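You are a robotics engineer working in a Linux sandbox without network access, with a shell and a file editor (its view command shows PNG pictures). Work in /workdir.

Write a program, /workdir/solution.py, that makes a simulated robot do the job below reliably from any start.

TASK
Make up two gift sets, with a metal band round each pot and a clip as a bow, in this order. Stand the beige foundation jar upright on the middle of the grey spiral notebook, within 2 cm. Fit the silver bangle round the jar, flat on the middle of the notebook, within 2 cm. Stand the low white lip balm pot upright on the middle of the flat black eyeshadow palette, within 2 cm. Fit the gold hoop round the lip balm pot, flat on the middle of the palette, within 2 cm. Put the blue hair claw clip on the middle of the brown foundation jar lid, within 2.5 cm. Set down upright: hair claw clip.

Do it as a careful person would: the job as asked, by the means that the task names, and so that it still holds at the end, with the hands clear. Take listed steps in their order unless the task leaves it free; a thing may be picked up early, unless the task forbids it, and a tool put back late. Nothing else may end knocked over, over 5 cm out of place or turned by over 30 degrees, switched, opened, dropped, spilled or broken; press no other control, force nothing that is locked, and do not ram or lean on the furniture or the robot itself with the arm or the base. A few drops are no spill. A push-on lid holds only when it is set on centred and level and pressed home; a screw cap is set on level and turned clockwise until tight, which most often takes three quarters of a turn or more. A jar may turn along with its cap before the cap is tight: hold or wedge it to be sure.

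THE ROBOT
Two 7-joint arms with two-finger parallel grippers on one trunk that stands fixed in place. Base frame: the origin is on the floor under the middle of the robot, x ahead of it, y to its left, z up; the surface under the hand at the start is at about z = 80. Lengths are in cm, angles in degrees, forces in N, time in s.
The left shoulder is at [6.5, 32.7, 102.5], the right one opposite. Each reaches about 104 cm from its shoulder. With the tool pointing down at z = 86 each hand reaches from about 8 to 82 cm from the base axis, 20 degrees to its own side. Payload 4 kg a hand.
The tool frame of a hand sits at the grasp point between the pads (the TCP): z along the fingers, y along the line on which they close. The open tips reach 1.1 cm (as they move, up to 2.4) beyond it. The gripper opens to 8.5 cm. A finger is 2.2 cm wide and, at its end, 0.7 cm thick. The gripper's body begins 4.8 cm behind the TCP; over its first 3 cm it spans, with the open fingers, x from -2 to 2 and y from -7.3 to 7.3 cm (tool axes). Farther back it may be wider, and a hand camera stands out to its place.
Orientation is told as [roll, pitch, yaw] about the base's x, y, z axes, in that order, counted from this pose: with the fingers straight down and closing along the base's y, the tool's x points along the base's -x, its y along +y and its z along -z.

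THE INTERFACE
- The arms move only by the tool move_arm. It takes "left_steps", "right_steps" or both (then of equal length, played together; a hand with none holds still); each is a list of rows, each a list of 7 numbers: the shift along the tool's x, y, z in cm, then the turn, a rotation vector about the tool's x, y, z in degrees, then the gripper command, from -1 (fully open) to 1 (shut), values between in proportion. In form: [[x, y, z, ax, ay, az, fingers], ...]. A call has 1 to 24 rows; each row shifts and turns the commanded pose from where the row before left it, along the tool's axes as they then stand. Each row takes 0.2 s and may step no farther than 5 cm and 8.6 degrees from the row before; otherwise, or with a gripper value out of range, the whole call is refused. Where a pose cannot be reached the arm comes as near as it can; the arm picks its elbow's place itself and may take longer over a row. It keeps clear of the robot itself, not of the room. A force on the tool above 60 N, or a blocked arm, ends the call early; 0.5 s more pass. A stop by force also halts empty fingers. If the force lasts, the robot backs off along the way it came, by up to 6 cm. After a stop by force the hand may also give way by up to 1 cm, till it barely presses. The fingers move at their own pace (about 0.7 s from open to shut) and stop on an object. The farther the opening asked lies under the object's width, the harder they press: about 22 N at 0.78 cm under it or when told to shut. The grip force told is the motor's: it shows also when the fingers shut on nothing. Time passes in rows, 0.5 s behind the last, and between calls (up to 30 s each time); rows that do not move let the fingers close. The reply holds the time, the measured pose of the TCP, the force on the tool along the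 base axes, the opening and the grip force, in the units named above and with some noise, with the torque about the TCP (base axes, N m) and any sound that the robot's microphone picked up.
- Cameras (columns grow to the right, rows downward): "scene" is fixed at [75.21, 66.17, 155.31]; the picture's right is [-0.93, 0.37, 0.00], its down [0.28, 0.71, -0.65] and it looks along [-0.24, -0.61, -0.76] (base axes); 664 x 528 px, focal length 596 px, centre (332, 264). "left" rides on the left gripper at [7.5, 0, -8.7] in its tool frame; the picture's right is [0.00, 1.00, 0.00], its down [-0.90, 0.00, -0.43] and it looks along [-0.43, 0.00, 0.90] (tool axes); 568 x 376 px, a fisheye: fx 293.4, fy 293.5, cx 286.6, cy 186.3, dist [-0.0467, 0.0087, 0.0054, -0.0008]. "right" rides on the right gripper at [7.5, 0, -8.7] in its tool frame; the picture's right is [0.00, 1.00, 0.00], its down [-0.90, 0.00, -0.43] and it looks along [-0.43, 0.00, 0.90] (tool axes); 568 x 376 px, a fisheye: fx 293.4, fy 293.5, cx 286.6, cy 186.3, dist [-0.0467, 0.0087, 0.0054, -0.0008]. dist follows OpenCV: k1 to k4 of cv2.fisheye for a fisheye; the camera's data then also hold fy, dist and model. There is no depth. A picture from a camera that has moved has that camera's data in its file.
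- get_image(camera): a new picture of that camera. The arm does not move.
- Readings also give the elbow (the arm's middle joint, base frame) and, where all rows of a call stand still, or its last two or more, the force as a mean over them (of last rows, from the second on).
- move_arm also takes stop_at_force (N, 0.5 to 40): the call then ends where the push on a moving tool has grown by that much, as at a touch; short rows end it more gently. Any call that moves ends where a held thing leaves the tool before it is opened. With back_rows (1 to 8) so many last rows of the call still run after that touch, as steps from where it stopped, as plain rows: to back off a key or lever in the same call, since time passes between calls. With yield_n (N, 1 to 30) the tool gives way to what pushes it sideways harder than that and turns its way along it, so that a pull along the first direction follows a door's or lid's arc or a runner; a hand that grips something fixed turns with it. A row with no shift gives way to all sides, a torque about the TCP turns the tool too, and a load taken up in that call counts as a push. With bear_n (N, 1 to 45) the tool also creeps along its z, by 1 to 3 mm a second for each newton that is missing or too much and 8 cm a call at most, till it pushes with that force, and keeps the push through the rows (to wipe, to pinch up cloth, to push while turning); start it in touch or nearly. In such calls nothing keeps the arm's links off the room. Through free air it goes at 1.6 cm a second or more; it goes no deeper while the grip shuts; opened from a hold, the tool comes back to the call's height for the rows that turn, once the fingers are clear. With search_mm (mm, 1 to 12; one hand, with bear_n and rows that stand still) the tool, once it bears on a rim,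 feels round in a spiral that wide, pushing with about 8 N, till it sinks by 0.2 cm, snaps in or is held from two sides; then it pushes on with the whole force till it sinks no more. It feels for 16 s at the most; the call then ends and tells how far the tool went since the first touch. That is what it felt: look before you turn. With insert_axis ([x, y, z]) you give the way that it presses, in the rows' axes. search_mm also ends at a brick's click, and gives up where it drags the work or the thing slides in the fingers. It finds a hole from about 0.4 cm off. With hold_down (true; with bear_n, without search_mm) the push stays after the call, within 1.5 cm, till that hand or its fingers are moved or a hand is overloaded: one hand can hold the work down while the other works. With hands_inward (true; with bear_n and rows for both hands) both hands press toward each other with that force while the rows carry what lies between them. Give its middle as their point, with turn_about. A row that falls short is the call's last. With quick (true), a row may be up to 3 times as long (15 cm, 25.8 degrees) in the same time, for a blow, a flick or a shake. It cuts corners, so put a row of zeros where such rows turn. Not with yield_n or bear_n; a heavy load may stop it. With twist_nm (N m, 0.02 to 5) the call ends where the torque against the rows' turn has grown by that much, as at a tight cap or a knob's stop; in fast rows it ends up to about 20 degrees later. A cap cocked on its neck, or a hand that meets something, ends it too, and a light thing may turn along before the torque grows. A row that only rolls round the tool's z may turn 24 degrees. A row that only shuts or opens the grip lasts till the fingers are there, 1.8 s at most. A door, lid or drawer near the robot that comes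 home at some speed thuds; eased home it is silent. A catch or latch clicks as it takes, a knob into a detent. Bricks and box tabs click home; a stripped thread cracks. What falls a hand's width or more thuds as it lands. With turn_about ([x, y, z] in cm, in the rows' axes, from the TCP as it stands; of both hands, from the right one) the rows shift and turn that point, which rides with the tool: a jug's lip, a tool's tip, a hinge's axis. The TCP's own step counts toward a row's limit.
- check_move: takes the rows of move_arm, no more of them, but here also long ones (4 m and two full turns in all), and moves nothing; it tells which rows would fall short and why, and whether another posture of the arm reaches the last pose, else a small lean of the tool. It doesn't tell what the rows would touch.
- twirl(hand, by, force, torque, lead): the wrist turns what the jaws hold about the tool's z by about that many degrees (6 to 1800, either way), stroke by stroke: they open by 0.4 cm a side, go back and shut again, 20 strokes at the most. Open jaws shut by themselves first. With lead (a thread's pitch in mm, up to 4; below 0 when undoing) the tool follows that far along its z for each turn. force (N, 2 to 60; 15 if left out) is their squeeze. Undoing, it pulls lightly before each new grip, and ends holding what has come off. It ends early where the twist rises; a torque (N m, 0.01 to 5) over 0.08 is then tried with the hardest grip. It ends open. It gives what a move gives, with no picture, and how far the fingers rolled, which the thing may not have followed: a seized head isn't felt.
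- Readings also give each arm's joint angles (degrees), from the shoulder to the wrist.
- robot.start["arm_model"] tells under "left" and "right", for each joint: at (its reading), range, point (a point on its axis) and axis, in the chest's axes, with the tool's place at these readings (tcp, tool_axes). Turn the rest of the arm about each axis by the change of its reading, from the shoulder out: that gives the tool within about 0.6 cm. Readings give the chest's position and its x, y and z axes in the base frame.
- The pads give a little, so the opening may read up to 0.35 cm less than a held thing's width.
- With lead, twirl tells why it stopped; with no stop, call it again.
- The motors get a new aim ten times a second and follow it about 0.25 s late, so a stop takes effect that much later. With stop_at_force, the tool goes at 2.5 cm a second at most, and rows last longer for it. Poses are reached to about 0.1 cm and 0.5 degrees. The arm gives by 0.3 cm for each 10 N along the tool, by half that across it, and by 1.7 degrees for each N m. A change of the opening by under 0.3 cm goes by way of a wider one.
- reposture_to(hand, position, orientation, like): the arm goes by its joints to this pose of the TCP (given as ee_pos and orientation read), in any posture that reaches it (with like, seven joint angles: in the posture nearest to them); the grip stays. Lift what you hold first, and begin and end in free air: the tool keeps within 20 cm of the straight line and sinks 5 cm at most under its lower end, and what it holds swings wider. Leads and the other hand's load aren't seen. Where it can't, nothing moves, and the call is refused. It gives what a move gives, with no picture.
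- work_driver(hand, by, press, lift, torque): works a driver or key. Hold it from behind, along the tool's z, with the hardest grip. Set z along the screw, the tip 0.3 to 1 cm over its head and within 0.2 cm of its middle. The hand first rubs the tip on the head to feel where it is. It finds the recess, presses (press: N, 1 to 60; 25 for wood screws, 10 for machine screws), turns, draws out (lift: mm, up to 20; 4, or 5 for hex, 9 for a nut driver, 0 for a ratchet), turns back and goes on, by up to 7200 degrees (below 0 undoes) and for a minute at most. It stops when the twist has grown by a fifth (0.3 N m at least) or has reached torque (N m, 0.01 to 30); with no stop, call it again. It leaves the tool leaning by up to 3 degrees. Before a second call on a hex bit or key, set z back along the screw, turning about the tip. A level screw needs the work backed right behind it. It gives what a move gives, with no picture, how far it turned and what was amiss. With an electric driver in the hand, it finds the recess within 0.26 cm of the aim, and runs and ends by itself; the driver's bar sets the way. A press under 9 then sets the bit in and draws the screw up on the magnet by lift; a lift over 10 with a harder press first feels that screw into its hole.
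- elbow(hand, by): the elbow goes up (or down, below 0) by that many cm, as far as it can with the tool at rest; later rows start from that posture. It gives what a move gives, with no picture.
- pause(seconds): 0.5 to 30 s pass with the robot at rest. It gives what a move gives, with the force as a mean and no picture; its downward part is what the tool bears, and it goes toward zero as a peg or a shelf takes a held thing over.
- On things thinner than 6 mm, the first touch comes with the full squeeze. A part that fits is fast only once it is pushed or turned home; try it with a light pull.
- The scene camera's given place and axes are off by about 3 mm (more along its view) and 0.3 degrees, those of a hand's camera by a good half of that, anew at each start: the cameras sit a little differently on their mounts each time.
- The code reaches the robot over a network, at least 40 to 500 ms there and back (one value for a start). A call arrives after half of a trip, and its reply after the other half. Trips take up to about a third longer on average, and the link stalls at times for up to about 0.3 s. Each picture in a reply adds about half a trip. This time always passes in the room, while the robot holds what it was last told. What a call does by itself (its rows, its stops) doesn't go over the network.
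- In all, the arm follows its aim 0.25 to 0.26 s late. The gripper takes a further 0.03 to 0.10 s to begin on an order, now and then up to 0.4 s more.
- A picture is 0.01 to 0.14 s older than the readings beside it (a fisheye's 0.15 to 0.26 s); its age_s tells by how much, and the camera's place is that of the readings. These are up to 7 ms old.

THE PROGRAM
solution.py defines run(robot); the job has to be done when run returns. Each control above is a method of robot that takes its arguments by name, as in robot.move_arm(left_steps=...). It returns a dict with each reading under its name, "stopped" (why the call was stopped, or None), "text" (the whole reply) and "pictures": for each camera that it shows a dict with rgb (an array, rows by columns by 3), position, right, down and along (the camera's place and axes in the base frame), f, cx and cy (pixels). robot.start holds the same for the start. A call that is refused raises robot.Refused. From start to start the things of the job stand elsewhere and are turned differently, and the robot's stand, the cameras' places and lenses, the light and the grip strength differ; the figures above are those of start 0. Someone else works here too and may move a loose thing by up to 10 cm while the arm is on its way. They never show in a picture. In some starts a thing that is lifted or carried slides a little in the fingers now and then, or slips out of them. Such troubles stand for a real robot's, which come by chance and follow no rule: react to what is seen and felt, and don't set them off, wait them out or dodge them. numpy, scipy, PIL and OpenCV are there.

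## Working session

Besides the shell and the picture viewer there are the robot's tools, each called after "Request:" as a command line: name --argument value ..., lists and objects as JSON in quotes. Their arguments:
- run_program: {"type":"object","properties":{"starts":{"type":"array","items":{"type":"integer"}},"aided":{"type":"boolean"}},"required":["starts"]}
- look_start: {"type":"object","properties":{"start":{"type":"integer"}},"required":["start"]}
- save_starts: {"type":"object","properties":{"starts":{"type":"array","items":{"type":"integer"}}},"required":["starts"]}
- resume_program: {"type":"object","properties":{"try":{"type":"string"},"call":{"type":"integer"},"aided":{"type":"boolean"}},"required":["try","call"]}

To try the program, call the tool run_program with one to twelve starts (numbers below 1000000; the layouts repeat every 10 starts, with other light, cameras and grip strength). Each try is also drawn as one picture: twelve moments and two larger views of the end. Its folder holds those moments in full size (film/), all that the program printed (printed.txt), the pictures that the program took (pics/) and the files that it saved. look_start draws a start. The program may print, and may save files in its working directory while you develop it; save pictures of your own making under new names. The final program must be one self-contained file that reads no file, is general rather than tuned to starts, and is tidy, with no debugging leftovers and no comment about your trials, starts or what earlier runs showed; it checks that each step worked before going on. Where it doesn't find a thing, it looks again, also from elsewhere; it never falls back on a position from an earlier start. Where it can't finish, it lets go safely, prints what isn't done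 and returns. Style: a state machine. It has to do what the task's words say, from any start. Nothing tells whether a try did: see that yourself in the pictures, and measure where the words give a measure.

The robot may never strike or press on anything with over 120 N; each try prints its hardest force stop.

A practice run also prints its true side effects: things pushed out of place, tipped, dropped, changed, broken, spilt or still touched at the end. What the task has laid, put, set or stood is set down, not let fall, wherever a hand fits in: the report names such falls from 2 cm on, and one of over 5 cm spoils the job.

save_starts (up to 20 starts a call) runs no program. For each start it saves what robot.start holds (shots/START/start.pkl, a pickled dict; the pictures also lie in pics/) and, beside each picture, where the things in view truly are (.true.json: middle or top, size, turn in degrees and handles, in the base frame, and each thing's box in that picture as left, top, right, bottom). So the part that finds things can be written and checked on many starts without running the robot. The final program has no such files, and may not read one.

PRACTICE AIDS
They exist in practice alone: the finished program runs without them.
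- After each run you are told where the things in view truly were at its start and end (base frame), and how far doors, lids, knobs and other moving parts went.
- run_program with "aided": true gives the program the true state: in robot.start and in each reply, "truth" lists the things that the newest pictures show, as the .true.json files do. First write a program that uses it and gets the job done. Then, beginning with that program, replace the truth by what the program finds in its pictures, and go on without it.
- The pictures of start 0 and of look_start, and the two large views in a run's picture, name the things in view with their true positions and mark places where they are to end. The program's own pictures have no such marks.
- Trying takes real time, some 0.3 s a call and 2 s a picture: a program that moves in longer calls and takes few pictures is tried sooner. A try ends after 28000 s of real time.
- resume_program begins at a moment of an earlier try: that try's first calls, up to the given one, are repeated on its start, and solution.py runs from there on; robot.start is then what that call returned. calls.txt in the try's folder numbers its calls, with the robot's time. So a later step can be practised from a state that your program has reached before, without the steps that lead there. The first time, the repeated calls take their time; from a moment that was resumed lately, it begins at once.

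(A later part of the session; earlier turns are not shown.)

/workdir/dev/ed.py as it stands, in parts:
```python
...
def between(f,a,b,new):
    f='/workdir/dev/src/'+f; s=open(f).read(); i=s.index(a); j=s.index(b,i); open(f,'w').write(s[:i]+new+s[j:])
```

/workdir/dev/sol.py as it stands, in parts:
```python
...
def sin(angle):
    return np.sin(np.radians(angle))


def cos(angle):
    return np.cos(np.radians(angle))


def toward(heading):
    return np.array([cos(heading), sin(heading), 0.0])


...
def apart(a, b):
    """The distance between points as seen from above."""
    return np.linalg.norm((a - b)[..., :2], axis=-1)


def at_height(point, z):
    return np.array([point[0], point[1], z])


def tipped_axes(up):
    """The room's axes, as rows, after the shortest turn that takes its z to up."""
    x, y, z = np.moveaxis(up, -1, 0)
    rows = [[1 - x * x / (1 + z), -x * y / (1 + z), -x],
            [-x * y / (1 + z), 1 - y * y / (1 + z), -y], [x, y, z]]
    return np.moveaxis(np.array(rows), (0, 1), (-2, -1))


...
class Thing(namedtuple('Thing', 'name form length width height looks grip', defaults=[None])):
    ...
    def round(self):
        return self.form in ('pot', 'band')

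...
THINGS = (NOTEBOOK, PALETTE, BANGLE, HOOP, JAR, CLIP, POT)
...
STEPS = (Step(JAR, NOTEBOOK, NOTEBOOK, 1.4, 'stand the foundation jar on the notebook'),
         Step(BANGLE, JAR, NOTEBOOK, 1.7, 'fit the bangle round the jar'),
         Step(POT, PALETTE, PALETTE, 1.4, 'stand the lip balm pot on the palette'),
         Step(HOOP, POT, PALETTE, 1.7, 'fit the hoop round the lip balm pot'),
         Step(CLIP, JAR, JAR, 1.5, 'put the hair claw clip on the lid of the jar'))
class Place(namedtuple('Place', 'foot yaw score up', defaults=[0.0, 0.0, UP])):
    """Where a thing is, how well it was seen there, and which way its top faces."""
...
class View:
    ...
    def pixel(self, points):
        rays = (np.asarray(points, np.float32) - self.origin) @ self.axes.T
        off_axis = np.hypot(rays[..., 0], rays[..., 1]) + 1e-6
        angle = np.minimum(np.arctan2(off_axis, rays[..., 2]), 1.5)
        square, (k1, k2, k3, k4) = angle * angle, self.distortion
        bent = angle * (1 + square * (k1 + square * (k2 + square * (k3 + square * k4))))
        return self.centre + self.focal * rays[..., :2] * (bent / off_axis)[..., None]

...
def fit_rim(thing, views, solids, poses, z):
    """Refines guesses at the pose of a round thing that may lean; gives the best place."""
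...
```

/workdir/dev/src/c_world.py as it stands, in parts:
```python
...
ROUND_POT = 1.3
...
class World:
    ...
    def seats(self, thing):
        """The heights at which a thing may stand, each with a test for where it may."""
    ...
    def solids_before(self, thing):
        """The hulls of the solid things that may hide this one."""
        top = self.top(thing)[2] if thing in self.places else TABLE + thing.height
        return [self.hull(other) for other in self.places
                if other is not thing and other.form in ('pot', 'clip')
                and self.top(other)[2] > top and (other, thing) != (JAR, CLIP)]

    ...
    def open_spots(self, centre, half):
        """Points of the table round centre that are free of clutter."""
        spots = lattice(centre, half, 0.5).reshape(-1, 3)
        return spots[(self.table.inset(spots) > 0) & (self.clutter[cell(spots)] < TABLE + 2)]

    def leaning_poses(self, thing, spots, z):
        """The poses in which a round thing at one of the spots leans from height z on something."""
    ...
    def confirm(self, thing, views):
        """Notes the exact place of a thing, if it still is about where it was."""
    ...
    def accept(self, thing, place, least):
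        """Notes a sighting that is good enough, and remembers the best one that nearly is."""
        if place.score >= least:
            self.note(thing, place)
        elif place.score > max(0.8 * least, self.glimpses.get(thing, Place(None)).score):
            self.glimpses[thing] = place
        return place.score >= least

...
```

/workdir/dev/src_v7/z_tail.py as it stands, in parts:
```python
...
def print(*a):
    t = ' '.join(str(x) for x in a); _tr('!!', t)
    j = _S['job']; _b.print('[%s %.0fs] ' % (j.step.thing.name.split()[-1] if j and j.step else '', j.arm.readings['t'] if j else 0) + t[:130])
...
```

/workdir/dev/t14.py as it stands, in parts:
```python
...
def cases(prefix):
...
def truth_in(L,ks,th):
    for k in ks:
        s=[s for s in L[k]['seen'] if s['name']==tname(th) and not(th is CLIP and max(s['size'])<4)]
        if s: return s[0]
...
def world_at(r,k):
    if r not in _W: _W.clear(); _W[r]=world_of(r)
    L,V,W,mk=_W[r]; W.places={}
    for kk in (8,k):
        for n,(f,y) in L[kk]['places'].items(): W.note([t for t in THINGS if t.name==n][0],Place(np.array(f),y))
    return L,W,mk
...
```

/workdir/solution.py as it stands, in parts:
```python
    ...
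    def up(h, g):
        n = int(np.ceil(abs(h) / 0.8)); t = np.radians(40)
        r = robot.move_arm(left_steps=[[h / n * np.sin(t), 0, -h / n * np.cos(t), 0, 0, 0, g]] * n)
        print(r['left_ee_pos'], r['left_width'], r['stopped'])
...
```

```bash
cd /workdir/dev; cat > e39.py <<'E'
from ed import *
between('c_world.py',"""    def search_band(self""","""    def search_astride""",'''    def sightings_on_pot(self, band, pot, views, solids):
        """The best fits of a band that lies round its pot or hangs on the pot's lid."""
        foot = self.places[pot].foot
        yield fit_rim(band, views, solids, [(*foot[:2], 0, 0)], foot[2])
        hanging = [(*(foot + shift * toward(heading))[:2], *sin(slope) * toward(heading)[:2])
                   for shift, slope, heading in itertools.product(
                       (0.5, 1.0, 1.5, 2.0), range(45, 76, 6), range(0, 360, 8))]
        for z in np.arange(foot[2] + 0.4, foot[2] + pot.height - 3, 0.7):
            yield fit_rim(band, views, solids, hanging, z)

    def search_band(self, band, views, centre, half):
        """Like search, for a band that may also have come to lean or hang on something."""
        spots, solids = self.open_spots(centre, half), self.solids_before(band)
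        places = []
        for z, allowed in self.seats(band):
            poses = [(*spot[:2], 0, 0) for spot in spots[allowed(spots)]]
            poses += self.leaning_poses(band, spots, z)
            places.append(fit_rim(band, views, solids, poses, z))
        pot = next(step.host for step in STEPS if step.thing is band)
        if pot in self.places:
            foot = self.places[pot].foot
            places += self.sightings_on_pot(band, pot, views, solids)
            # Round its pot a band cannot lean just a little: it slides down and lies flat.
            places = [Place(at_height(place.foot, foot[2]), 0.0, place.score)
                      if apart(place.foot, foot) < ROUND_POT and place.up[2] > cos(22) else place
                      for place in places]
        best = max(places, key=lambda place: place.score * (0.93 if place.leans else 1))
        return self.accept(band, best, 0.42 if len(views) < 4 else 0.36)

''')
E
python3 e39.py; ./build.sh; cat t14.py | head -30; cat > t33.py <<'E'
from t14 import *
from multiprocessing import Pool
def one(a):
    r,name,ks=a; th=[t for t in THINGS if t.name==name][0]
    L,W,mk=world_at(r,ks[0]); t=truth_in(L,ks,th); V=[mk(k) for k in ks]
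    if t is None or th.name not in L[ks[0]]['places'] or len(ks)<3: return None
    c=np.array(L[ks[0]]['places'][th.name][0]); tc=np.array(t['centre'])
    got=[]; f=sol.fit_rim
    def g(*a): p=f(*a); got.append(p); return p
    acc=[]; W.accept=lambda th,p,l:acc.append(p)
    sol.fit_rim=g; t0=time.time(); W.search_band(th,V[:3],c,14); sol.fit_rim=f; del W.accept
    d=lambda p:'%.2f %s t%.0f'%(p.score,np.round(p.foot+p.up*th.looks.face-tc,1).tolist(),np.degrees(np.arccos(p.up[2])))
    return '%s %s %s true %d | %s || hang %s %.0fs'%(r[2:],ks[0],name[-4:],t['tilt'],d(acc[0]),' '.join('%.2f'%p.score for p in got[4:]),time.time()-t0)
if __name__=='__main__':
    A=[(r,th.name,ks) for p in sys.argv[1:] for r,th,ks in cases(p) if th.form=='band']
    for l in Pool(2).imap(one,A):
        if l: print(l,flush=True)
E
time python3 t33.py 025
```

```text
from h import *
import re,os,pickle
def cases(prefix):
    for d in sorted(glob.glob('/workdir/runs/%s*'%prefix)):
        r=os.path.basename(d); L=runlog(r); lines=open(d+'/trace.txt').read().split('\n')
        for i,l in enumerate(lines):
            if 'DROP' not in l: continue
            name=l.split('DROP ')[1].split(' d ')[0]
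            k=next((int(x.split()[1]) for x in lines[i:] if x.startswith('  pic')),None)
            if k is None: continue
            ks=[k]
            while ks[-1]+1<len(L) and L[ks[-1]+1]['tag'] in('find '+name,'approach '+name) and len(ks)<3: ks.append(ks[-1]+1)
            yield r,[t for t in THINGS if t.name==name][0],ks
def truth_in(L,ks,th):
    for k in ks:
        s=[s for s in L[k]['seen'] if s['name']==tname(th) and not(th is CLIP and max(s['size'])<4)]
        if s: return s[0]
_W={}
def world_at(r,k):
    if r not in _W: _W.clear(); _W[r]=world_of(r)
    L,V,W,mk=_W[r]; W.places={}
    for kk in (8,k):
        for n,(f,y) in L[kk]['places'].items(): W.note([t for t in THINGS if t.name==n][0],Place(np.array(f),y))
    return L,W,mk
if __name__=='__main__':
  ims=[]
  for r,th,ks in cases(sys.argv[1]):
    if th.form!='band' or r.endswith('40') and ks[0]!=36: continue
    L,W,mk=world_at(r,ks[0]); t=truth_in(L,ks,th); V=W.unhidden(th,[mk(k) for k in ks[:2]]); c=np.array(L[ks[0]]['places'][th.name][0])
    t0=time.time()
5_start130 14 ngle true 0 | 0.49 [-0.1, 0.4, 0.0] t0 || hang 0.40 0.40 0.46 0.38 11s
5_start130 24 hoop true 37 | 0.47 [-0.4, 0.1, 0.0] t39 || hang  9s
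5_start131 18 ngle true 60 | 0.31 [0.1, 0.1, 0.0] t60 || hang 0.31 0.31 0.29 0.29 12s
5_start131 98 hoop true 0 | 0.68 [0.0, -0.0, -0.0] t0 || hang  9s
5_start132 14 ngle true 180 | 0.59 [-0.5, 0.4, 0.0] t0 || hang 0.27 0.30 0.33 0.27 12s
5_start132 26 hoop true 0 | 0.78 [-0.5, 0.0, -0.0] t0 || hang  11s
5_start134 18 ngle true 180 | 0.60 [-0.1, -0.0, 0.0] t0 || hang 0.35 0.36 0.30 0.31 12s
5_start134 30 hoop true 0 | 0.48 [0.2, 0.1, -0.0] t0 || hang  9s
5_start135 14 ngle true 0 | 0.49 [-0.2, 0.1, 0.0] t0 || hang 0.45 0.43 0.42 0.37 13s
5_start135 27 hoop true 17 | 0.65 [0.0, 0.1, 0.2] t21 || hang  9s
5_start136 14 ngle true 180 | 0.65 [-0.1, 0.3, 0.0] t0 || hang 0.24 0.28 0.28 0.28 11s
5_start136 26 hoop true 0 | 0.43 [0.0, 0.3, -0.0] t0 || hang  8s
real	1m32.:00s
user	2m42.748s
sys	0m5.149s
```

```bash
cd /workdir/dev; cat > t34.py <<'E'
from t14 import *
ims=[]
for r,ks in (('025_start130',(14,15,16)),('025_start135',(14,15,16)),('025_start131',(18,19,20)),('025_start131',(18,19,20,21)),('025_start131',(18,19,20,21,22))):
    L,W,mk=world_at(r,ks[0]); V=[mk(k) for k in ks]; W.confirm(JAR,V[:3])
    P=list(W.sightings_on_pot(BANGLE,JAR,V,W.solids_before(BANGLE)))
    print(r,len(ks),' | '.join('%.2f %s t%.0f'%(p.score,np.round(p.foot-W.places[JAR].foot,1).tolist(),np.degrees(np.arccos(p.up[2]))) for p in P))
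    if len(ks)>3: continue
    p=max(P[1:],key=lambda p:p.score)
    for v in V:
        im=(v.rgb*255).astype(np.uint8).copy(); pts=p.foot+(np.array([toward(a) for a in range(0,360,12)])*3.45+0.25*UP)@tipped_axes(p.up)
        c=v.pixel(W.top(JAR)-2*UP); im=cv2.resize(cv2.getRectSubPix(im,(140,140),(float(c[0]),float(c[1]))),(280,280))
        for q in (v.pixel(pts)-c)*2+140: cv2.circle(im,(int(q[0]),int(q[1])),1,(0,255,0),-1)
        ims.append(im)
Image.fromarray(np.vstack([np.hstack(ims[i:i+3]) for i in range(0,9,3)])).save('/workdir/v/a.png')
E
python3 t34.py
```

```text
025_start130 3 0.49 [0.3, 0.1, 0.0] t0 | 0.41 [0.1, 0.1, 1.1] t11 | 0.36 [0.0, -0.2, 3.6] t46 | 0.48 [0.3, -0.3, 4.1] t40 | 0.37 [0.4, -0.5, 4.6] t37
025_start135 3 0.48 [-0.2, -0.0, 0.5] t9 | 0.44 [-0.2, 0.1, 1.8] t24 | 0.43 [-0.2, -0.0, 3.8] t50 | 0.43 [-0.4, 0.4, 4.2] t42 | 0.37 [-0.3, 0.6, 4.3] t30
025_start131 3 0.23 [-0.9, -0.3, 1.0] t16 | 0.32 [0.8, -0.2, 3.6] t61 | 0.31 [0.8, -0.2, 4.2] t60 | 0.29 [0.8, -0.3, 5.0] t62 | 0.29 [0.9, -0.3, 5.1] t48
025_start131 4 0.24 [-0.8, -0.2, 1.1] t18 | 0.35 [0.8, -0.2, 3.6] t61 | 0.35 [0.8, -0.2, 4.1] t58 | 0.33 [0.8, -0.4, 5.0] t62 | 0.30 [0.9, -0.2, 5.2] t49
025_start131 5 0.23 [-0.4, 0.4, 1.1] t19 | 0.41 [0.7, -0.3, 3.6] t61 | 0.40 [0.8, -0.4, 4.2] t59 | 0.36 [0.8, -0.6, 4.9] t61 | 0.28 [1.1, -0.4, 5.7] t64
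```

View /workdir/v/a.png

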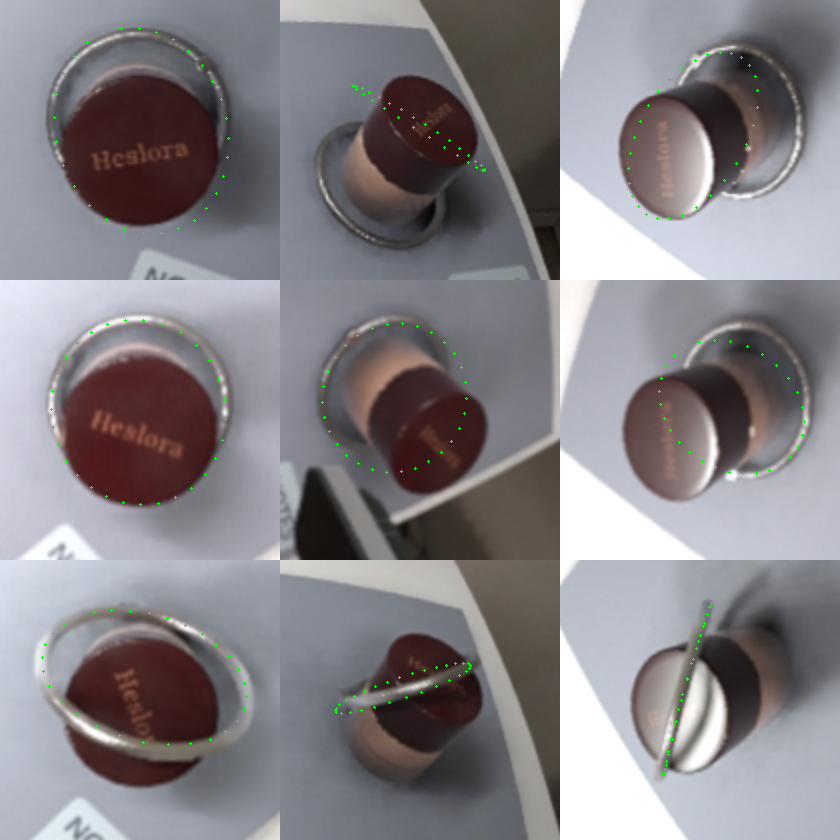

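```bash
cd /workdir/dev; ls; wc -l src/*; cat build.sh; cat e39.py
```

```text
aided2.py
base.py
build.sh
crop.py
data.py
drops.py
e20.py
e21.py
e22.py
e23.py
e24.py
e25.py
e26.py
e27.py
e28.py
e29.py
e30.py
e31.py
e32.py
e33.py
e34.py
e35.py
e36.py
e37.py
e38.py
e39.py
ed.py
exp1_body.py
exp2_body.py
exp3_body.py
h.py
head.py
lib.py
mont.py
p1.py
p2.py
p3.py
pics.py
plan1.py
plan2.py
plan3.py
plan4.py
qs.py
sol.py
src
src_v1
src_v2
src_v3
src_v4
src_v5
src_v6
src_v7
t1.py
t10.py
t11.py
t12.py
t13.py
t14.py
t15.py
t16.py
t17.py
t18.py
t19.py
t2.py
t20.py
t21.py
t22.py
t23.py
t24.py
t25.py
t26.py
t27.py
t28.py
t29.py
t3.py
t30.py
t31.py
t32.py
t33.py
t34.py
t4.py
t5.py
t6.py
t7.py
t8.py
t9.py
t_cal.py
t_clasp.py
t_glob.py
t_loc.py
t_map.py
tr.sh
unused.py
  274 src/a_base.py
  275 src/b_see.py
  501 src/c_world.py
  598 src/d_job.py
   36 src/z_drop.py
   65 src/z_tail.py
 1749 total
#!/bin/bash
# build.sh [dev|final|drop PLANFILE]  -> /workdir/solution.py ; always refreshes dev/sol.py (no tail)
cd /workdir/dev
cat src/a_base.py src/b_see.py src/c_world.py src/d_job.py > sol.py
if [ "$1" = dev ]; then cat sol.py src/z_tail.py > ../solution.py; elif [ "$1" = final ]; then cp sol.py ../solution.py
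elif [ "$1" = drop ]; then cat sol.py src/z_tail.py src/z_drop.py $2 > ../solution.py; fi
from ed import *
between('c_world.py',"""    def search_band(self""","""    def search_astride""",'''    def sightings_on_pot(self, band, pot, views, solids):
        """The best fits of a band that lies round its pot or hangs on the pot's lid."""
        foot = self.places[pot].foot
        yield fit_rim(band, views, solids, [(*foot[:2], 0, 0)], foot[2])
        hanging = [(*(foot + shift * toward(heading))[:2], *sin(slope) * toward(heading)[:2])
                   for shift, slope, heading in itertools.product(
                       (0.5, 1.0, 1.5, 2.0), range(45, 76, 6), range(0, 360, 8))]
        for z in np.arange(foot[2] + 0.4, foot[2] + pot.height - 3, 0.7):
            yield fit_rim(band, views, solids, hanging, z)

    def search_band(self, band, views, centre, half):
        """Like search, for a band that may also have come to lean or hang on something."""
        spots, solids = self.open_spots(centre, half), self.solids_before(band)
        places = []
        for z, allowed in self.seats(band):
            poses = [(*spot[:2], 0, 0) for spot in spots[allowed(spots)]]
            poses += self.leaning_poses(band, spots, z)
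            places.append(fit_rim(band, views, solids, poses, z))
        pot = next(step.host for step in STEPS if step.thing is band)
        if pot in self.places:
            foot = self.places[pot].foot
            places += self.sightings_on_pot(band, pot, views, solids)
            # Round its pot a band cannot lean just a little: it slides down and lies flat.
            places = [Place(at_height(place.foot, foot[2]), 0.0, place.score)
                      if apart(place.foot, foot) < ROUND_POT and place.up[2] > cos(22) else place
                      for place in places]
        best = max(places, key=lambda place: place.score * (0.93 if place.leans else 1))
        return self.accept(band, best, 0.42 if len(views) < 4 else 0.36)

''')
```

```bash
cd /workdir/dev; cat src/c_world.py
```

```text
# ---------------------------------------------------------------------------- the table

CELL = 0.4
GRID = lattice(np.array([65.0, 15.0, TABLE]), (50, 60), CELL)
UNKNOWN = TABLE + 45
CLEARANCE = 1.0
ROUND_POT = 1.3
MARGINS = np.array([0.0, 0.4, 0.8, 1.2, 2.0])
MARGIN_WEIGHTS = np.array([1.0, 0.4, 0.15, 0.06, 0.02])
# How far the camera stands back from what it looks at, and the hand's tilt for that.
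OUTLOOKS = ((-11, 0), (-4, 0), (2, 15), (3, 30), (3, 40), (8, 30), (8, 40), (14, 40))

# first, last: the stances of the hand; end: where the band comes to lie.
Haul = namedtuple('Haul', 'first last end cost')


def cell(points):
    index = np.round((points[..., :2] - GRID[0, 0, :2]) / CELL).astype(np.int32)
    return tuple(np.clip(index[..., k], 0, GRID.shape[k] - 1) for k in (0, 1))


def widened(heights, margin):
    reach = round(margin / CELL)
    disc = np.hypot(*np.mgrid[-reach:reach + 1, -reach:reach + 1]) <= reach + 0.3
    return cv2.dilate(heights, disc.astype(np.uint8))


class Table:
    """The table top as a rectangle; `heading` points from its front edge to its back."""

    def __init__(self, views):
        bare = np.any([view.sample(view.bare_table(strict=True), GRID) > 0.9 for view in views], 0)
        labels, patches = ndimage.label(widened(bare.astype(np.uint8), 4))
        if not patches:
            raise Setback('no table is in sight')
        points = GRID[bare & (labels == 1 + np.argmax(np.bincount(labels[bare])[1:]))]

        def front_length(heading):
            depth = (points - SHOULDER) @ toward(heading)
            front = np.percentile(depth, 0.2)
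            return np.sum(depth < front + 1) * (front > 15)

        self.heading = max(np.arange(-90, 90, 0.5), key=front_length)
        self.axes = np.array([toward(self.heading + 90), toward(self.heading)])
        self.low, self.high = np.percentile(points @ self.axes.T, (0.1, 99.9), 0)

    def point(self, along, back):
        """The point so far from the right end and so far behind the front edge."""
        return (self.low + (along, back)) @ self.axes + TABLE * UP

    def inset(self, points):
        """How far points lie inside the edges."""
        spots = points @ self.axes.T
        return np.minimum(spots - self.low, self.high - spots).min(-1)

    def open_air(self, points):
        """Whether points lie on the robot's side of the table or close beside its ends."""
        back = points @ self.axes[1]
        inset = self.inset(points)
        return (back < self.low[1] + 1) | ((inset < 1) & (inset > -8) & (back < self.high[1] - 4))


class World:
    """What is known: the table, how high its clutter may stand, and where the things are."""

    def __init__(self, table):
        self.table = table
        self.clutter = np.where(table.open_air(GRID), TABLE, UNKNOWN).astype(np.float32)
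        self.places, self.glimpses = {}, {}

    def carve(self, view):
        """Lowers the clutter wherever the view sees past it to the bare table."""
        cells = np.argwhere((self.clutter > TABLE) & (self.table.inset(GRID) > 0))
        levels = np.arange(0, min(36, view.origin[2] - TABLE - 5), 0.5, dtype=np.float32)
        points = GRID[tuple(cells.T)][:, None] + levels[:, None] * UP.astype(np.float32)
        stretch = (view.origin[2] - TABLE) / (view.origin[2] - points[..., 2:])
        hits = view.origin + (points - view.origin) * stretch
        bare = view.bare_table()
        free = np.vstack([view.sample(bare, part) for part in np.array_split(points, 4)]) > 0.5
        free &= self.table.inset(hits) > 0
        lowest = np.where(free.any(1), TABLE + levels[free.argmax(1)], UNKNOWN)
        self.clutter[tuple(cells.T)] = np.minimum(self.clutter[tuple(cells.T)], lowest)

    def outside(self, thing, points):
        place = self.places[thing]
        return thing.outside(points - place.foot, place.yaw)

    def note(self, thing, place):
        self.places[thing] = place
        self.glimpses.pop(thing, None)
        self.clutter[self.outside(thing, GRID) < thing.looks.rim + 0.7] = TABLE

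    def top(self, thing):
        return self.places[thing].foot + thing.height * UP

    def hull(self, thing):
        return self.places[thing].hull(thing)

    def heights(self, without=()):
        """The height of all that stands about, but for the things named."""
        clutter = ndimage.grey_opening(self.clutter, 3)
        heights = np.where(clutter > TABLE + 1, clutter + 0.5, clutter)
        tall = widened(np.where(clutter > TABLE + 12, clutter + 3, TABLE).astype(np.float32), 0.8)
        heights = np.maximum(heights, tall)
        for thing in set(self.places) - set(without):
            covered = self.outside(thing, GRID) < thing.looks.rim + 0.05
            heights[covered] = np.maximum(heights[covered], self.hull(thing)[:, 2].max())
        return heights.astype(np.float32)

    def crowding(self, without=()):
        """A cost function for points that reach into things or into the margins round them."""
        heights = self.heights(without)
        layers = np.dstack([widened(heights, margin) for margin in MARGINS])

        def cost(points):
            depth = np.clip(layers[cell(points)] - points[:, 2:] - 0.1, 0, 1)
            return np.sqrt(depth.sum(0)) @ MARGIN_WEIGHTS

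        return cost

    # -- finding

    def seats(self, thing):
        """The heights at which a thing may stand, each with a test for where it may."""
        others = [other for other in self.places if other is not thing]

        def on_table(points):
            free = (self.table.inset(points) > 0) & (apart(points, SHOULDER) < FARTHEST)
            for other in others:
                if other.form != 'band' or thing not in (JAR, CLIP):
                    free &= self.outside(other, points) > 0
            return free

        yield TABLE, on_table
        for other in others:
            if thing.form != 'mat' and (other.form == 'mat' or (other, thing) == (JAR, CLIP)):
                yield self.top(other)[2], lambda points, seat=other: self.outside(seat, points) < 0

    def solids_before(self, thing):
        """The hulls of the solid things that may hide this one."""
        top = self.top(thing)[2] if thing in self.places else TABLE + thing.height
        return [self.hull(other) for other in self.places
                if other is not thing and other.form in ('pot', 'clip')
                and self.top(other)[2] > top and (other, thing) != (JAR, CLIP)]

    def unhidden(self, thing, views):
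        solids = self.solids_before(thing)
        return [view.without(solids) for view in views]

    def search(self, thing, views, centre, half):
        """Notes the best sighting of a thing round centre, if it is good enough."""
        views = self.unhidden(thing, views)
        best = max((locate(thing, views, at_height(centre, z), half, allowed)
                    for z, allowed in self.seats(thing)), key=lambda place: place.score)
        return self.accept(thing, best, thing.looks.sure)

    def open_spots(self, centre, half):
        """Points of the table round centre that are free of clutter."""
        spots = lattice(centre, half, 0.5).reshape(-1, 3)
        return spots[(self.table.inset(spots) > 0) & (self.clutter[cell(spots)] < TABLE + 2)]

    def leaning_poses(self, thing, spots, z):
        """The poses in which a round thing at one of the spots leans from height z on something."""
        heights = self.heights([thing])
        near, within = widened(heights, 0.8), -widened(-heights, 0.4)
        seat = widened((abs(heights - z) < 0.3).astype(np.uint8), 1.2) > 0
        for slope in np.arange(10, min(bearing(np.array([thing.height, thing.radius])), 75), 9):
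            for heading in np.arange(0, 360, 10 / sin(slope)):
                lean = sin(slope) * toward(heading)[:2]
                rim = rims(thing, np.array([[0, 0, *lean]]), z, 0.2, 16)[0]
                rim = rim[np.argsort(rim[:, 2])]
                cells = cell(spots[:, None] + rim)
                rests = (seat[cells][:, 0] & (near[cells] > rim[:, 2] - 0.6)[:, 8:].any(1)
                         & (within[cells] < rim[:, 2] + 0.4).all(1))
                yield from ((*spot[:2], *lean) for spot in spots[rests])

    def sightings_on_pot(self, band, pot, views, solids):
        """The best fits of a band that lies round its pot or hangs on the pot's lid."""
        foot = self.places[pot].foot
        yield fit_rim(band, views, solids, [(*foot[:2], 0, 0)], foot[2])
        hanging = [(*(foot + shift * toward(heading))[:2], *sin(slope) * toward(heading)[:2])
                   for shift, slope, heading in itertools.product(
                       (0.5, 1.0, 1.5, 2.0), range(45, 76, 6), range(0, 360, 8))]
        for z in np.arange(foot[2] + 0.4, foot[2] + pot.height - 3, 0.7):
            yield fit_rim(band, views, solids, hanging, z)

    def search_band(self, band, views, centre, half):
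        """Like search, for a band that may also have come to lean or hang on something."""
        spots, solids = self.open_spots(centre, half), self.solids_before(band)
        places = []
        for z, allowed in self.seats(band):
            poses = [(*spot[:2], 0, 0) for spot in spots[allowed(spots)]]
            poses += self.leaning_poses(band, spots, z)
            places.append(fit_rim(band, views, solids, poses, z))
        pot = next(step.host for step in STEPS if step.thing is band)
        if pot in self.places:
            foot = self.places[pot].foot
            places += self.sightings_on_pot(band, pot, views, solids)
            # Round its pot a band cannot lean just a little: it slides down and lies flat.
            places = [Place(at_height(place.foot, foot[2]), 0.0, place.score)
                      if apart(place.foot, foot) < ROUND_POT and place.up[2] > cos(22) else place
                      for place in places]
        best = max(places, key=lambda place: place.score * (0.93 if place.leans else 1))
        return self.accept(band, best, 0.42 if len(views) < 4 else 0.36)

    def search_astride(self, pot, views, centre, half):
        """Like search, for a pot that leans because it stands astride the edge of a mat."""
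        spots = self.open_spots(centre, half)
        poses = [pose for mat in self.places if mat.form == 'mat' for pose in
                 self.leaning_poses(pot, spots[abs(self.outside(mat, spots)) < pot.radius], TABLE)]
        place = fit_rim(pot, views, self.solids_before(pot), poses, TABLE)
        return place.up[2] > cos(38) and self.accept(pot, place, 0.3)

    def confirm(self, thing, views):
        """Notes the exact place of a thing, if it still is about where it was."""
        last, views = self.places[thing], self.unhidden(thing, views)
        close_up = thing._replace(width=thing.width - 2 * thing.looks.inset)
        place = locate(close_up, views, last.foot, 1.2, yaw=last.yaw, up=last.up)
        if thing.form == 'mat':
            # A mat that has been shifted along an edge still half fits its old place.
            shifted = locate(thing, views, last.foot, 11, lambda feet: self.table.inset(feet) > 1)
            if shifted.score > max(1.3 * place.score, thing.looks.sure):
                place = shifted
        if place.score < min(thing.looks.sure, last.score):
            # A faint sighting tells that the thing is there, but not exactly where.
            return place.score >= 0.7 * thing.looks.sure
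        return self.accept(thing, place, 0.7 * thing.looks.sure)

    def confirm_neighbours(self, thing, views):
        """Confirms the things near one, but for the clip, which must be seen from above."""
        for other in list(self.places):
            close = self.outside(other, self.places[thing].foot) < 8
            if close and other not in (thing, CLIP) and (other, thing) != (JAR, CLIP):
                self.confirm(other, views)

    def accept(self, thing, place, least):
        """Notes a sighting that is good enough, and remembers the best one that nearly is."""
        if place.score >= least:
            self.note(thing, place)
        elif place.score > max(0.8 * least, self.glimpses.get(thing, Place(None)).score):
            self.glimpses[thing] = place
        return place.score >= least

    def track(self, thing, views, lost=False):
        """Finds a thing where it was or, given views from three sides, near there."""
        if not lost and self.confirm(thing, views):
            return True
        searches = {'band': [self.search_band], 'pot': [self.search, self.search_astride]}
        return len(views) > 2 and any(search(thing, views, self.places[thing].foot, 14)
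                                      for search in searches.get(thing.form, [self.search]))

    def encircles(self, step):
        """Whether the step's thing is a band that lies round its pot."""
        thing, host = self.places[step.thing], self.places[step.host]
        return step.thing.form == 'band' and apart(thing.foot, host.foot) < ROUND_POT

    def in_place(self, step):
        if not all(thing in self.places for thing in (step.thing, step.host, step.seat)):
            return False
        foot, middle = self.places[step.thing].foot, self.top(step.seat)
        return (abs(foot[2] - middle[2]) < 0.1 and apart(foot, middle) < step.within
                and apart(foot, self.top(step.host)) < step.within)

    # -- planning

    def viewpoint(self, point, height, opening, heading, used):
        """A free stance from which the camera looks down on a point, away from the used places."""
        crowding, heights, hand = self.crowding(), self.heights(), hand_points(opening)
        ahead = bearing(point - SHOULDER)

        def cost(stance):
            camera = stance.placed(CAMERA)
            sight = np.linspace(at_height(point, point[2] + 7), camera, 30)
            x, _, z = (point - camera) @ stance.axes
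            return (5 * crowding(stance.moved(-2 * UP).placed(hand))
                    + stance.strain() + stance.unease()
                    + 3 * np.any(heights[cell(sight)] > sight[:, 2])
                    + ramp(x / z, -0.1, 0.15) + 0.04 * abs(apart(camera, point) - 3)
                    + 0.006 * abs(stance.heading - heading)
                    + sum(2 * ramp(apart(camera, other), 20, 3) for other in used))

        stances = []
        for facing, (back, tilt), aside in itertools.product(ahead + np.arange(-75, 76, 15),
                                                             OUTLOOKS, (0, -13, 13)):
            camera = point + height * UP - back * toward(facing) + aside * toward(facing + 90)
            stances.append(Stance.bringing(CAMERA, camera, facing, tilt))
        return min(stances, key=cost)

    def grasp(self, thing, goal, failed):
        """The best stance in which to grip a thing and take it to goal, and its cost.

        failed: the headings at which the grip has come to nothing.
        """
        place = self.places[thing]
        crowding, hand = self.crowding([thing]), hand_points(thing.grip.opening)
        ahead = bearing(place.foot - SHOULDER)

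        def cost(stance):
            return (crowding(stance.placed(hand)) + stance.strain() + stance.moved(4 * UP).strain()
                    + 0.003 * abs(stance.heading - ahead)
                    + sum(ramp(abs(stance.heading - heading), 30, 0) for heading in failed))

        offers = leaning_grasps(thing, place) if place.leans else level_grasps(thing, place, goal)
        return min(((stance, price + cost(stance)) for stance, price in offers),
                   key=lambda offer: offer[1])

    def haul(self, band):
        """The best way to slide a band out of a nook with the fingertips set into it."""
        foot, crowding = self.places[band].foot, self.crowding([band])
        shut, opened = hand_points(NARROW), hand_points(band.grip.opening)
        tips, slack = np.array([-0.5, 0, tip_depth(NARROW)]), band.radius - band.height - 1.3
        offers = []
        for direction, length in itertools.product(range(0, 360, 30), (4, 8)):
            way = np.linspace(0, length, 5)[1:, None] * toward(direction)
            end = foot + way[-1]
            price = (0.1 * length + 20 * ramp(self.table.inset(end), band.radius + 2, band.radius)
                     + sum(crowding(foot + shift + band.hull(0)) for shift in way))
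            for turn, tilt in itertools.product(range(-60, 61, 15), (0, 15, 30, 40)):
                heading = bearing(foot - SHOULDER) + turn
                first = Stance.bringing(tips, foot + 0.6 * sin(tilt) * UP, heading, tilt)
                middle, last = (first.moved(way[k] + slack * toward(direction)) for k in (1, -1))
                cost = (price + crowding(grasp_stance(band, end, heading, tilt).placed(opened)) / 2
                        + sum(crowding(pose.placed(shut)) + pose.strain()
                              for pose in (first, middle, last)))
                offers.append(Haul(first, last, end, cost))
        return min(offers, key=lambda offer: offer.cost)

    def setting(self, hold, foot, entry, heading, without):
        """The best stance in which to set the held thing's foot down at a point.

        entry: how far back and how far up the hand stands before.
        """
        crowding, hand = self.crowding(without), hand_points(hold.thing.grip.opening)
        ahead = bearing(foot - SHOULDER)

        def cost(stance):
            return (0.003 * abs(stance.heading - heading)
                    + sum(crowding(pose.placed(hand)) + pose.strain()
                          for pose in (stance, stance.backed(*entry))))

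        return min((Stance.bringing(hold.foot, foot, ahead + turn, hold.tilt)
                    for turn in range(-120, 121, 5)), key=cost)

    def free_spot(self, thing, near):
        """A roomy point of the table or of a mat, close to near."""
        heights = self.heights([thing])
        levels = [TABLE] + [self.top(other)[2] for other in self.places if other.form == 'mat']
        flats = ((abs(heights - z) < 0.05) & (self.table.inset(GRID) > 0) for z in levels)
        room = sum(map(ndimage.distance_transform_edt, flats)) * CELL - thing.radius
        cost = (apart(GRID, near) + 100 * ramp(room, 2.5, 0)
                + 5 * np.maximum(apart(GRID, SHOULDER) - 68, 0))
        best = np.unravel_index(cost.argmin(), cost.shape)
        return at_height(GRID[best], heights[best]).astype(float)

    def route(self, start, goal, hand, load=None):
        """Stances from above start to above goal, over the low things and round the tall ones.

        hand, load: points on them, in the tool frame. A load is kept just above the table, and
        taken round things rather than over them, so that it could not fall far.
        """
        heights, body, laden = self.heights(), hand, load is not None
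        tall = heights > TABLE + 20
        layers = np.dstack([widened(np.where(kind, heights, TABLE), margin)
                            for kind in (~tall, tall) for margin in (0.4, 2.0)])
        ends = np.column_stack(cell(np.array([start.position, goal.position])))
        if laden:
            # Where the hand and its load are now there is room for them, margins or not.
            offsets, lows = underside(np.vstack([hand, load]) @ start.axes.T)
            filled = (*(ends[0] + offsets).T, 0)
            layers[filled] = np.clip(start.position[2] + lows, TABLE, layers[filled])
            body = np.vstack([hand, *np.linspace(load, load.mean(0), 4)])
        low = np.maximum(ends.min(0) - 36, 0)
        low += (ends[0] - low) % 2
        window = tuple(slice(a, b, 2) for a, b in zip(low, ends.max(0) + 37))
        spots, inset = GRID[window], self.table.inset(GRID[window])
        ground = -widened(np.where(heights < TABLE + 2, TABLE - heights, 0), 1.6)[window]
        turns = int(np.ceil(np.abs(np.subtract(goal[1:], start[1:])).max() / 8))
        attitudes = np.linspace(start[1:], goal[1:], turns + 1)
        spare = np.outer(np.arange(1, 4 if laden else 1), (np.copysign(8, goal[1] - start[1]), 0))
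        attitudes = np.vstack([attitudes[0] - spare[::-1], attitudes, attitudes[-1] + spare])
        gone, left = (apart(spots, end.position) + CELL for end in (start, goal))
        glide = (left * start.position[2] + gone * goal.position[2]) / (left + gone)
        levels, prices, grazes = [], [], []
        for heading, tilt in attitudes:
            narrow, wide, tall_narrow, tall_wide = lowest_levels(
                layers, window, body @ Stance(None, heading, tilt).axes.T)
            if laden:
                # A step gets more room than flat ground, for a load that sinks in the fingers.
                climb = narrow - narrow.min()
                level = narrow + CLEARANCE + np.minimum(climb, 0.5)
                fall = np.maximum(climb - ground, 0)
                price = (fall * (2 + 3 * ramp(inset, 4, 1)) + 0.15 * (wide - narrow)
                         + 3 * ramp(inset, 6, 0) + 30 * ramp(inset, 0.3, -1.2))
            else:
                level = np.maximum(np.minimum(wide, narrow + 3) + CLEARANCE, glide)
                price = 0.2 * np.maximum(wide - glide, 0)
            strain = Stance(np.dstack([spots[..., :2], level]), heading, tilt).strain()
            levels.append(level)
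            grazes.append(tall_narrow > level)
            prices.append(1 + price + strain + 10 * (tall_wide > level) + 300 * grazes[-1])
        levels, (first, last) = np.array(levels), (ends - low) // 2
        nodes = cheapest_path(np.array(prices), levels, (len(spare), *first),
                              (len(spare) + turns, *last))
        if np.array(grazes)[tuple(nodes[3:-3].T)].any():
            raise Setback('there is no free way for the hand')
        way = [start] + [Stance(spots[i, j], *attitudes[k]) for k, i, j in nodes[1:-1]] + [goal]
        along = ndimage.maximum_filter1d(levels[tuple(nodes.T)], 3, mode='nearest')
        if laden:
            along = ndimage.grey_closing(along, 7, mode='nearest')
        else:
            along = np.minimum(np.maximum.accumulate(along), along + 1.5)
        way = [stance._replace(position=at_height(stance.position, z))
               for stance, z in zip(way, np.append(along, along[-1]))]
        return way[:-1:2] + way[-1:]


def grasp_stance(thing, foot, heading, tilt):
    """The stance in which the open fingers stand ready to shut on a thing that is level."""
    grip, tip = thing.grip, tip_depth(thing.width)
    if thing.form == 'band':
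        # Only the lower corners of tilted fingertips reach down to the wire.
        middle = np.clip(0.08 * cos(tilt) / max(sin(tilt), 0.01), 0.3, 1.1) - 1.1
        stance = Stance.bringing(np.array([middle, 0, tip]), foot, heading, tilt)
        tip = tip_depth(grip.opening)
    else:
        stance = Stance.bringing(np.array([0, 0, tip - grip.depth]), foot, heading, tilt)
    z = foot[2] + grip.gap + tip * cos(tilt) + 1.1 * sin(tilt)
    return stance._replace(position=at_height(stance.position, z))


def level_grasps(thing, place, goal):
    """Stances for gripping a thing, each with a price for how badly it suits the way to goal."""
    # A band is gripped across two flats of its twelve-sided wire, a clip across its jaws.
    first, every = {'band': (place.yaw + 15, 30), 'clip': (place.yaw, 180)}.get(thing.form, (0, 5))
    ahead = bearing(place.foot - SHOULDER)
    for rank, tilt in enumerate(thing.grip.tilts):
        price = 0.1 * rank + min(grasp_stance(thing, goal, bearing(goal - SHOULDER) + turn, tilt)
                                 .moved(2 * UP).strain() for turn in range(-60, 61, 30))
        for heading in ahead + (first - ahead) % every + np.arange(-180, 180, every):
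            yield grasp_stance(thing, place.foot, heading, tilt), price


def leaning_grasps(thing, place):
    """Stances for gripping a leaning thing at its sides, each with a price."""
    grip = thing.grip
    tip, ground = tip_depth(grip.opening), place.hull(thing)[:, 2].min()
    middle = place.foot + (grip.gap + grip.depth) * place.up
    # A band can also be gripped lower down, away from what it leans on.
    shifts = (0.0, 0.5, 1.0, 1.5) if thing.form == 'band' else (0.0,)
    for heading in bearing(place.foot - SHOULDER) + np.arange(-180, 180, 5):
        askew = abs(place.up @ toward(heading + 90))
        if askew > 0.15:
            continue
        for tilt, shift in itertools.product(range(-20, 61, 10), shifts):
            stance = Stance.bringing(np.array([0, 0, tip - 1]), middle + shift * place.downhill,
                                     heading, tilt)
            lowest = ground + tip * cos(tilt) + 1.1 * sin(abs(tilt))
            yield (stance.moved(max(lowest - stance.position[2], 0) * UP),
                   3 * askew + 0.4 * shift + 0.015 * abs(tilt - 5)
                   + 0.02 * max(abs(tilt - place.pitch(heading) - 15) - 30, 0))


def underside(points):
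    """The cells that points cover, as offsets, and the height of the lowest point in each."""
    points = points[np.argsort(points[:, 2])]
    offsets, lowest = np.unique(np.round(points[:, :2] / CELL).astype(int), axis=0,
                                return_index=True)
    return offsets, points[lowest, 2].astype(np.float32)


def lowest_levels(layers, window, points):
    """For each layer of heights, how low points, given from a cell of the window, may come."""
    offsets, lows = underside(points)
    border = abs(offsets).max()
    padded = np.pad(layers, ((border, border), (border, border), (0, 0)), mode='edge')
    levels = np.zeros_like(layers[window])
    for (i, j), z in zip(offsets + border, lows):
        shifted = padded[i:i + layers.shape[0], j:j + layers.shape[1]]
        np.maximum(levels, shifted[window] - z, out=levels)
    return np.moveaxis(levels, -1, 0)


def cheapest_path(prices, levels, first, last):
    """The indices of the cheapest way through a lattice of (attitude, x, y) nodes."""
    index = np.arange(prices.size).reshape(prices.shape)
    edges = []
    for move in itertools.product((-1, 0, 1), repeat=3):
        here, there = (tuple(slice(max(0, sign * m), n + min(0, sign * m))
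                             for m, n in zip(move, prices.shape)) for sign in (-1, 1))
        cost = (np.linalg.norm(move) * (prices[here] + prices[there]) / 2
                + abs(levels[here] - levels[there]))
        edges.append([cost.ravel(), index[here].ravel(), index[there].ravel()])
    costs, sources, targets = map(np.concatenate, zip(*edges))
    graph = sparse.csr_matrix((costs, (sources, targets)), (index.size, index.size))
    _, before = sparse.csgraph.dijkstra(graph, indices=index[first], return_predecessors=True)
    nodes = [index[last]]
    while nodes[-1] != index[first]:
        nodes.append(before[nodes[-1]])
    return np.column_stack(np.unravel_index(nodes[::-1], prices.shape))
```

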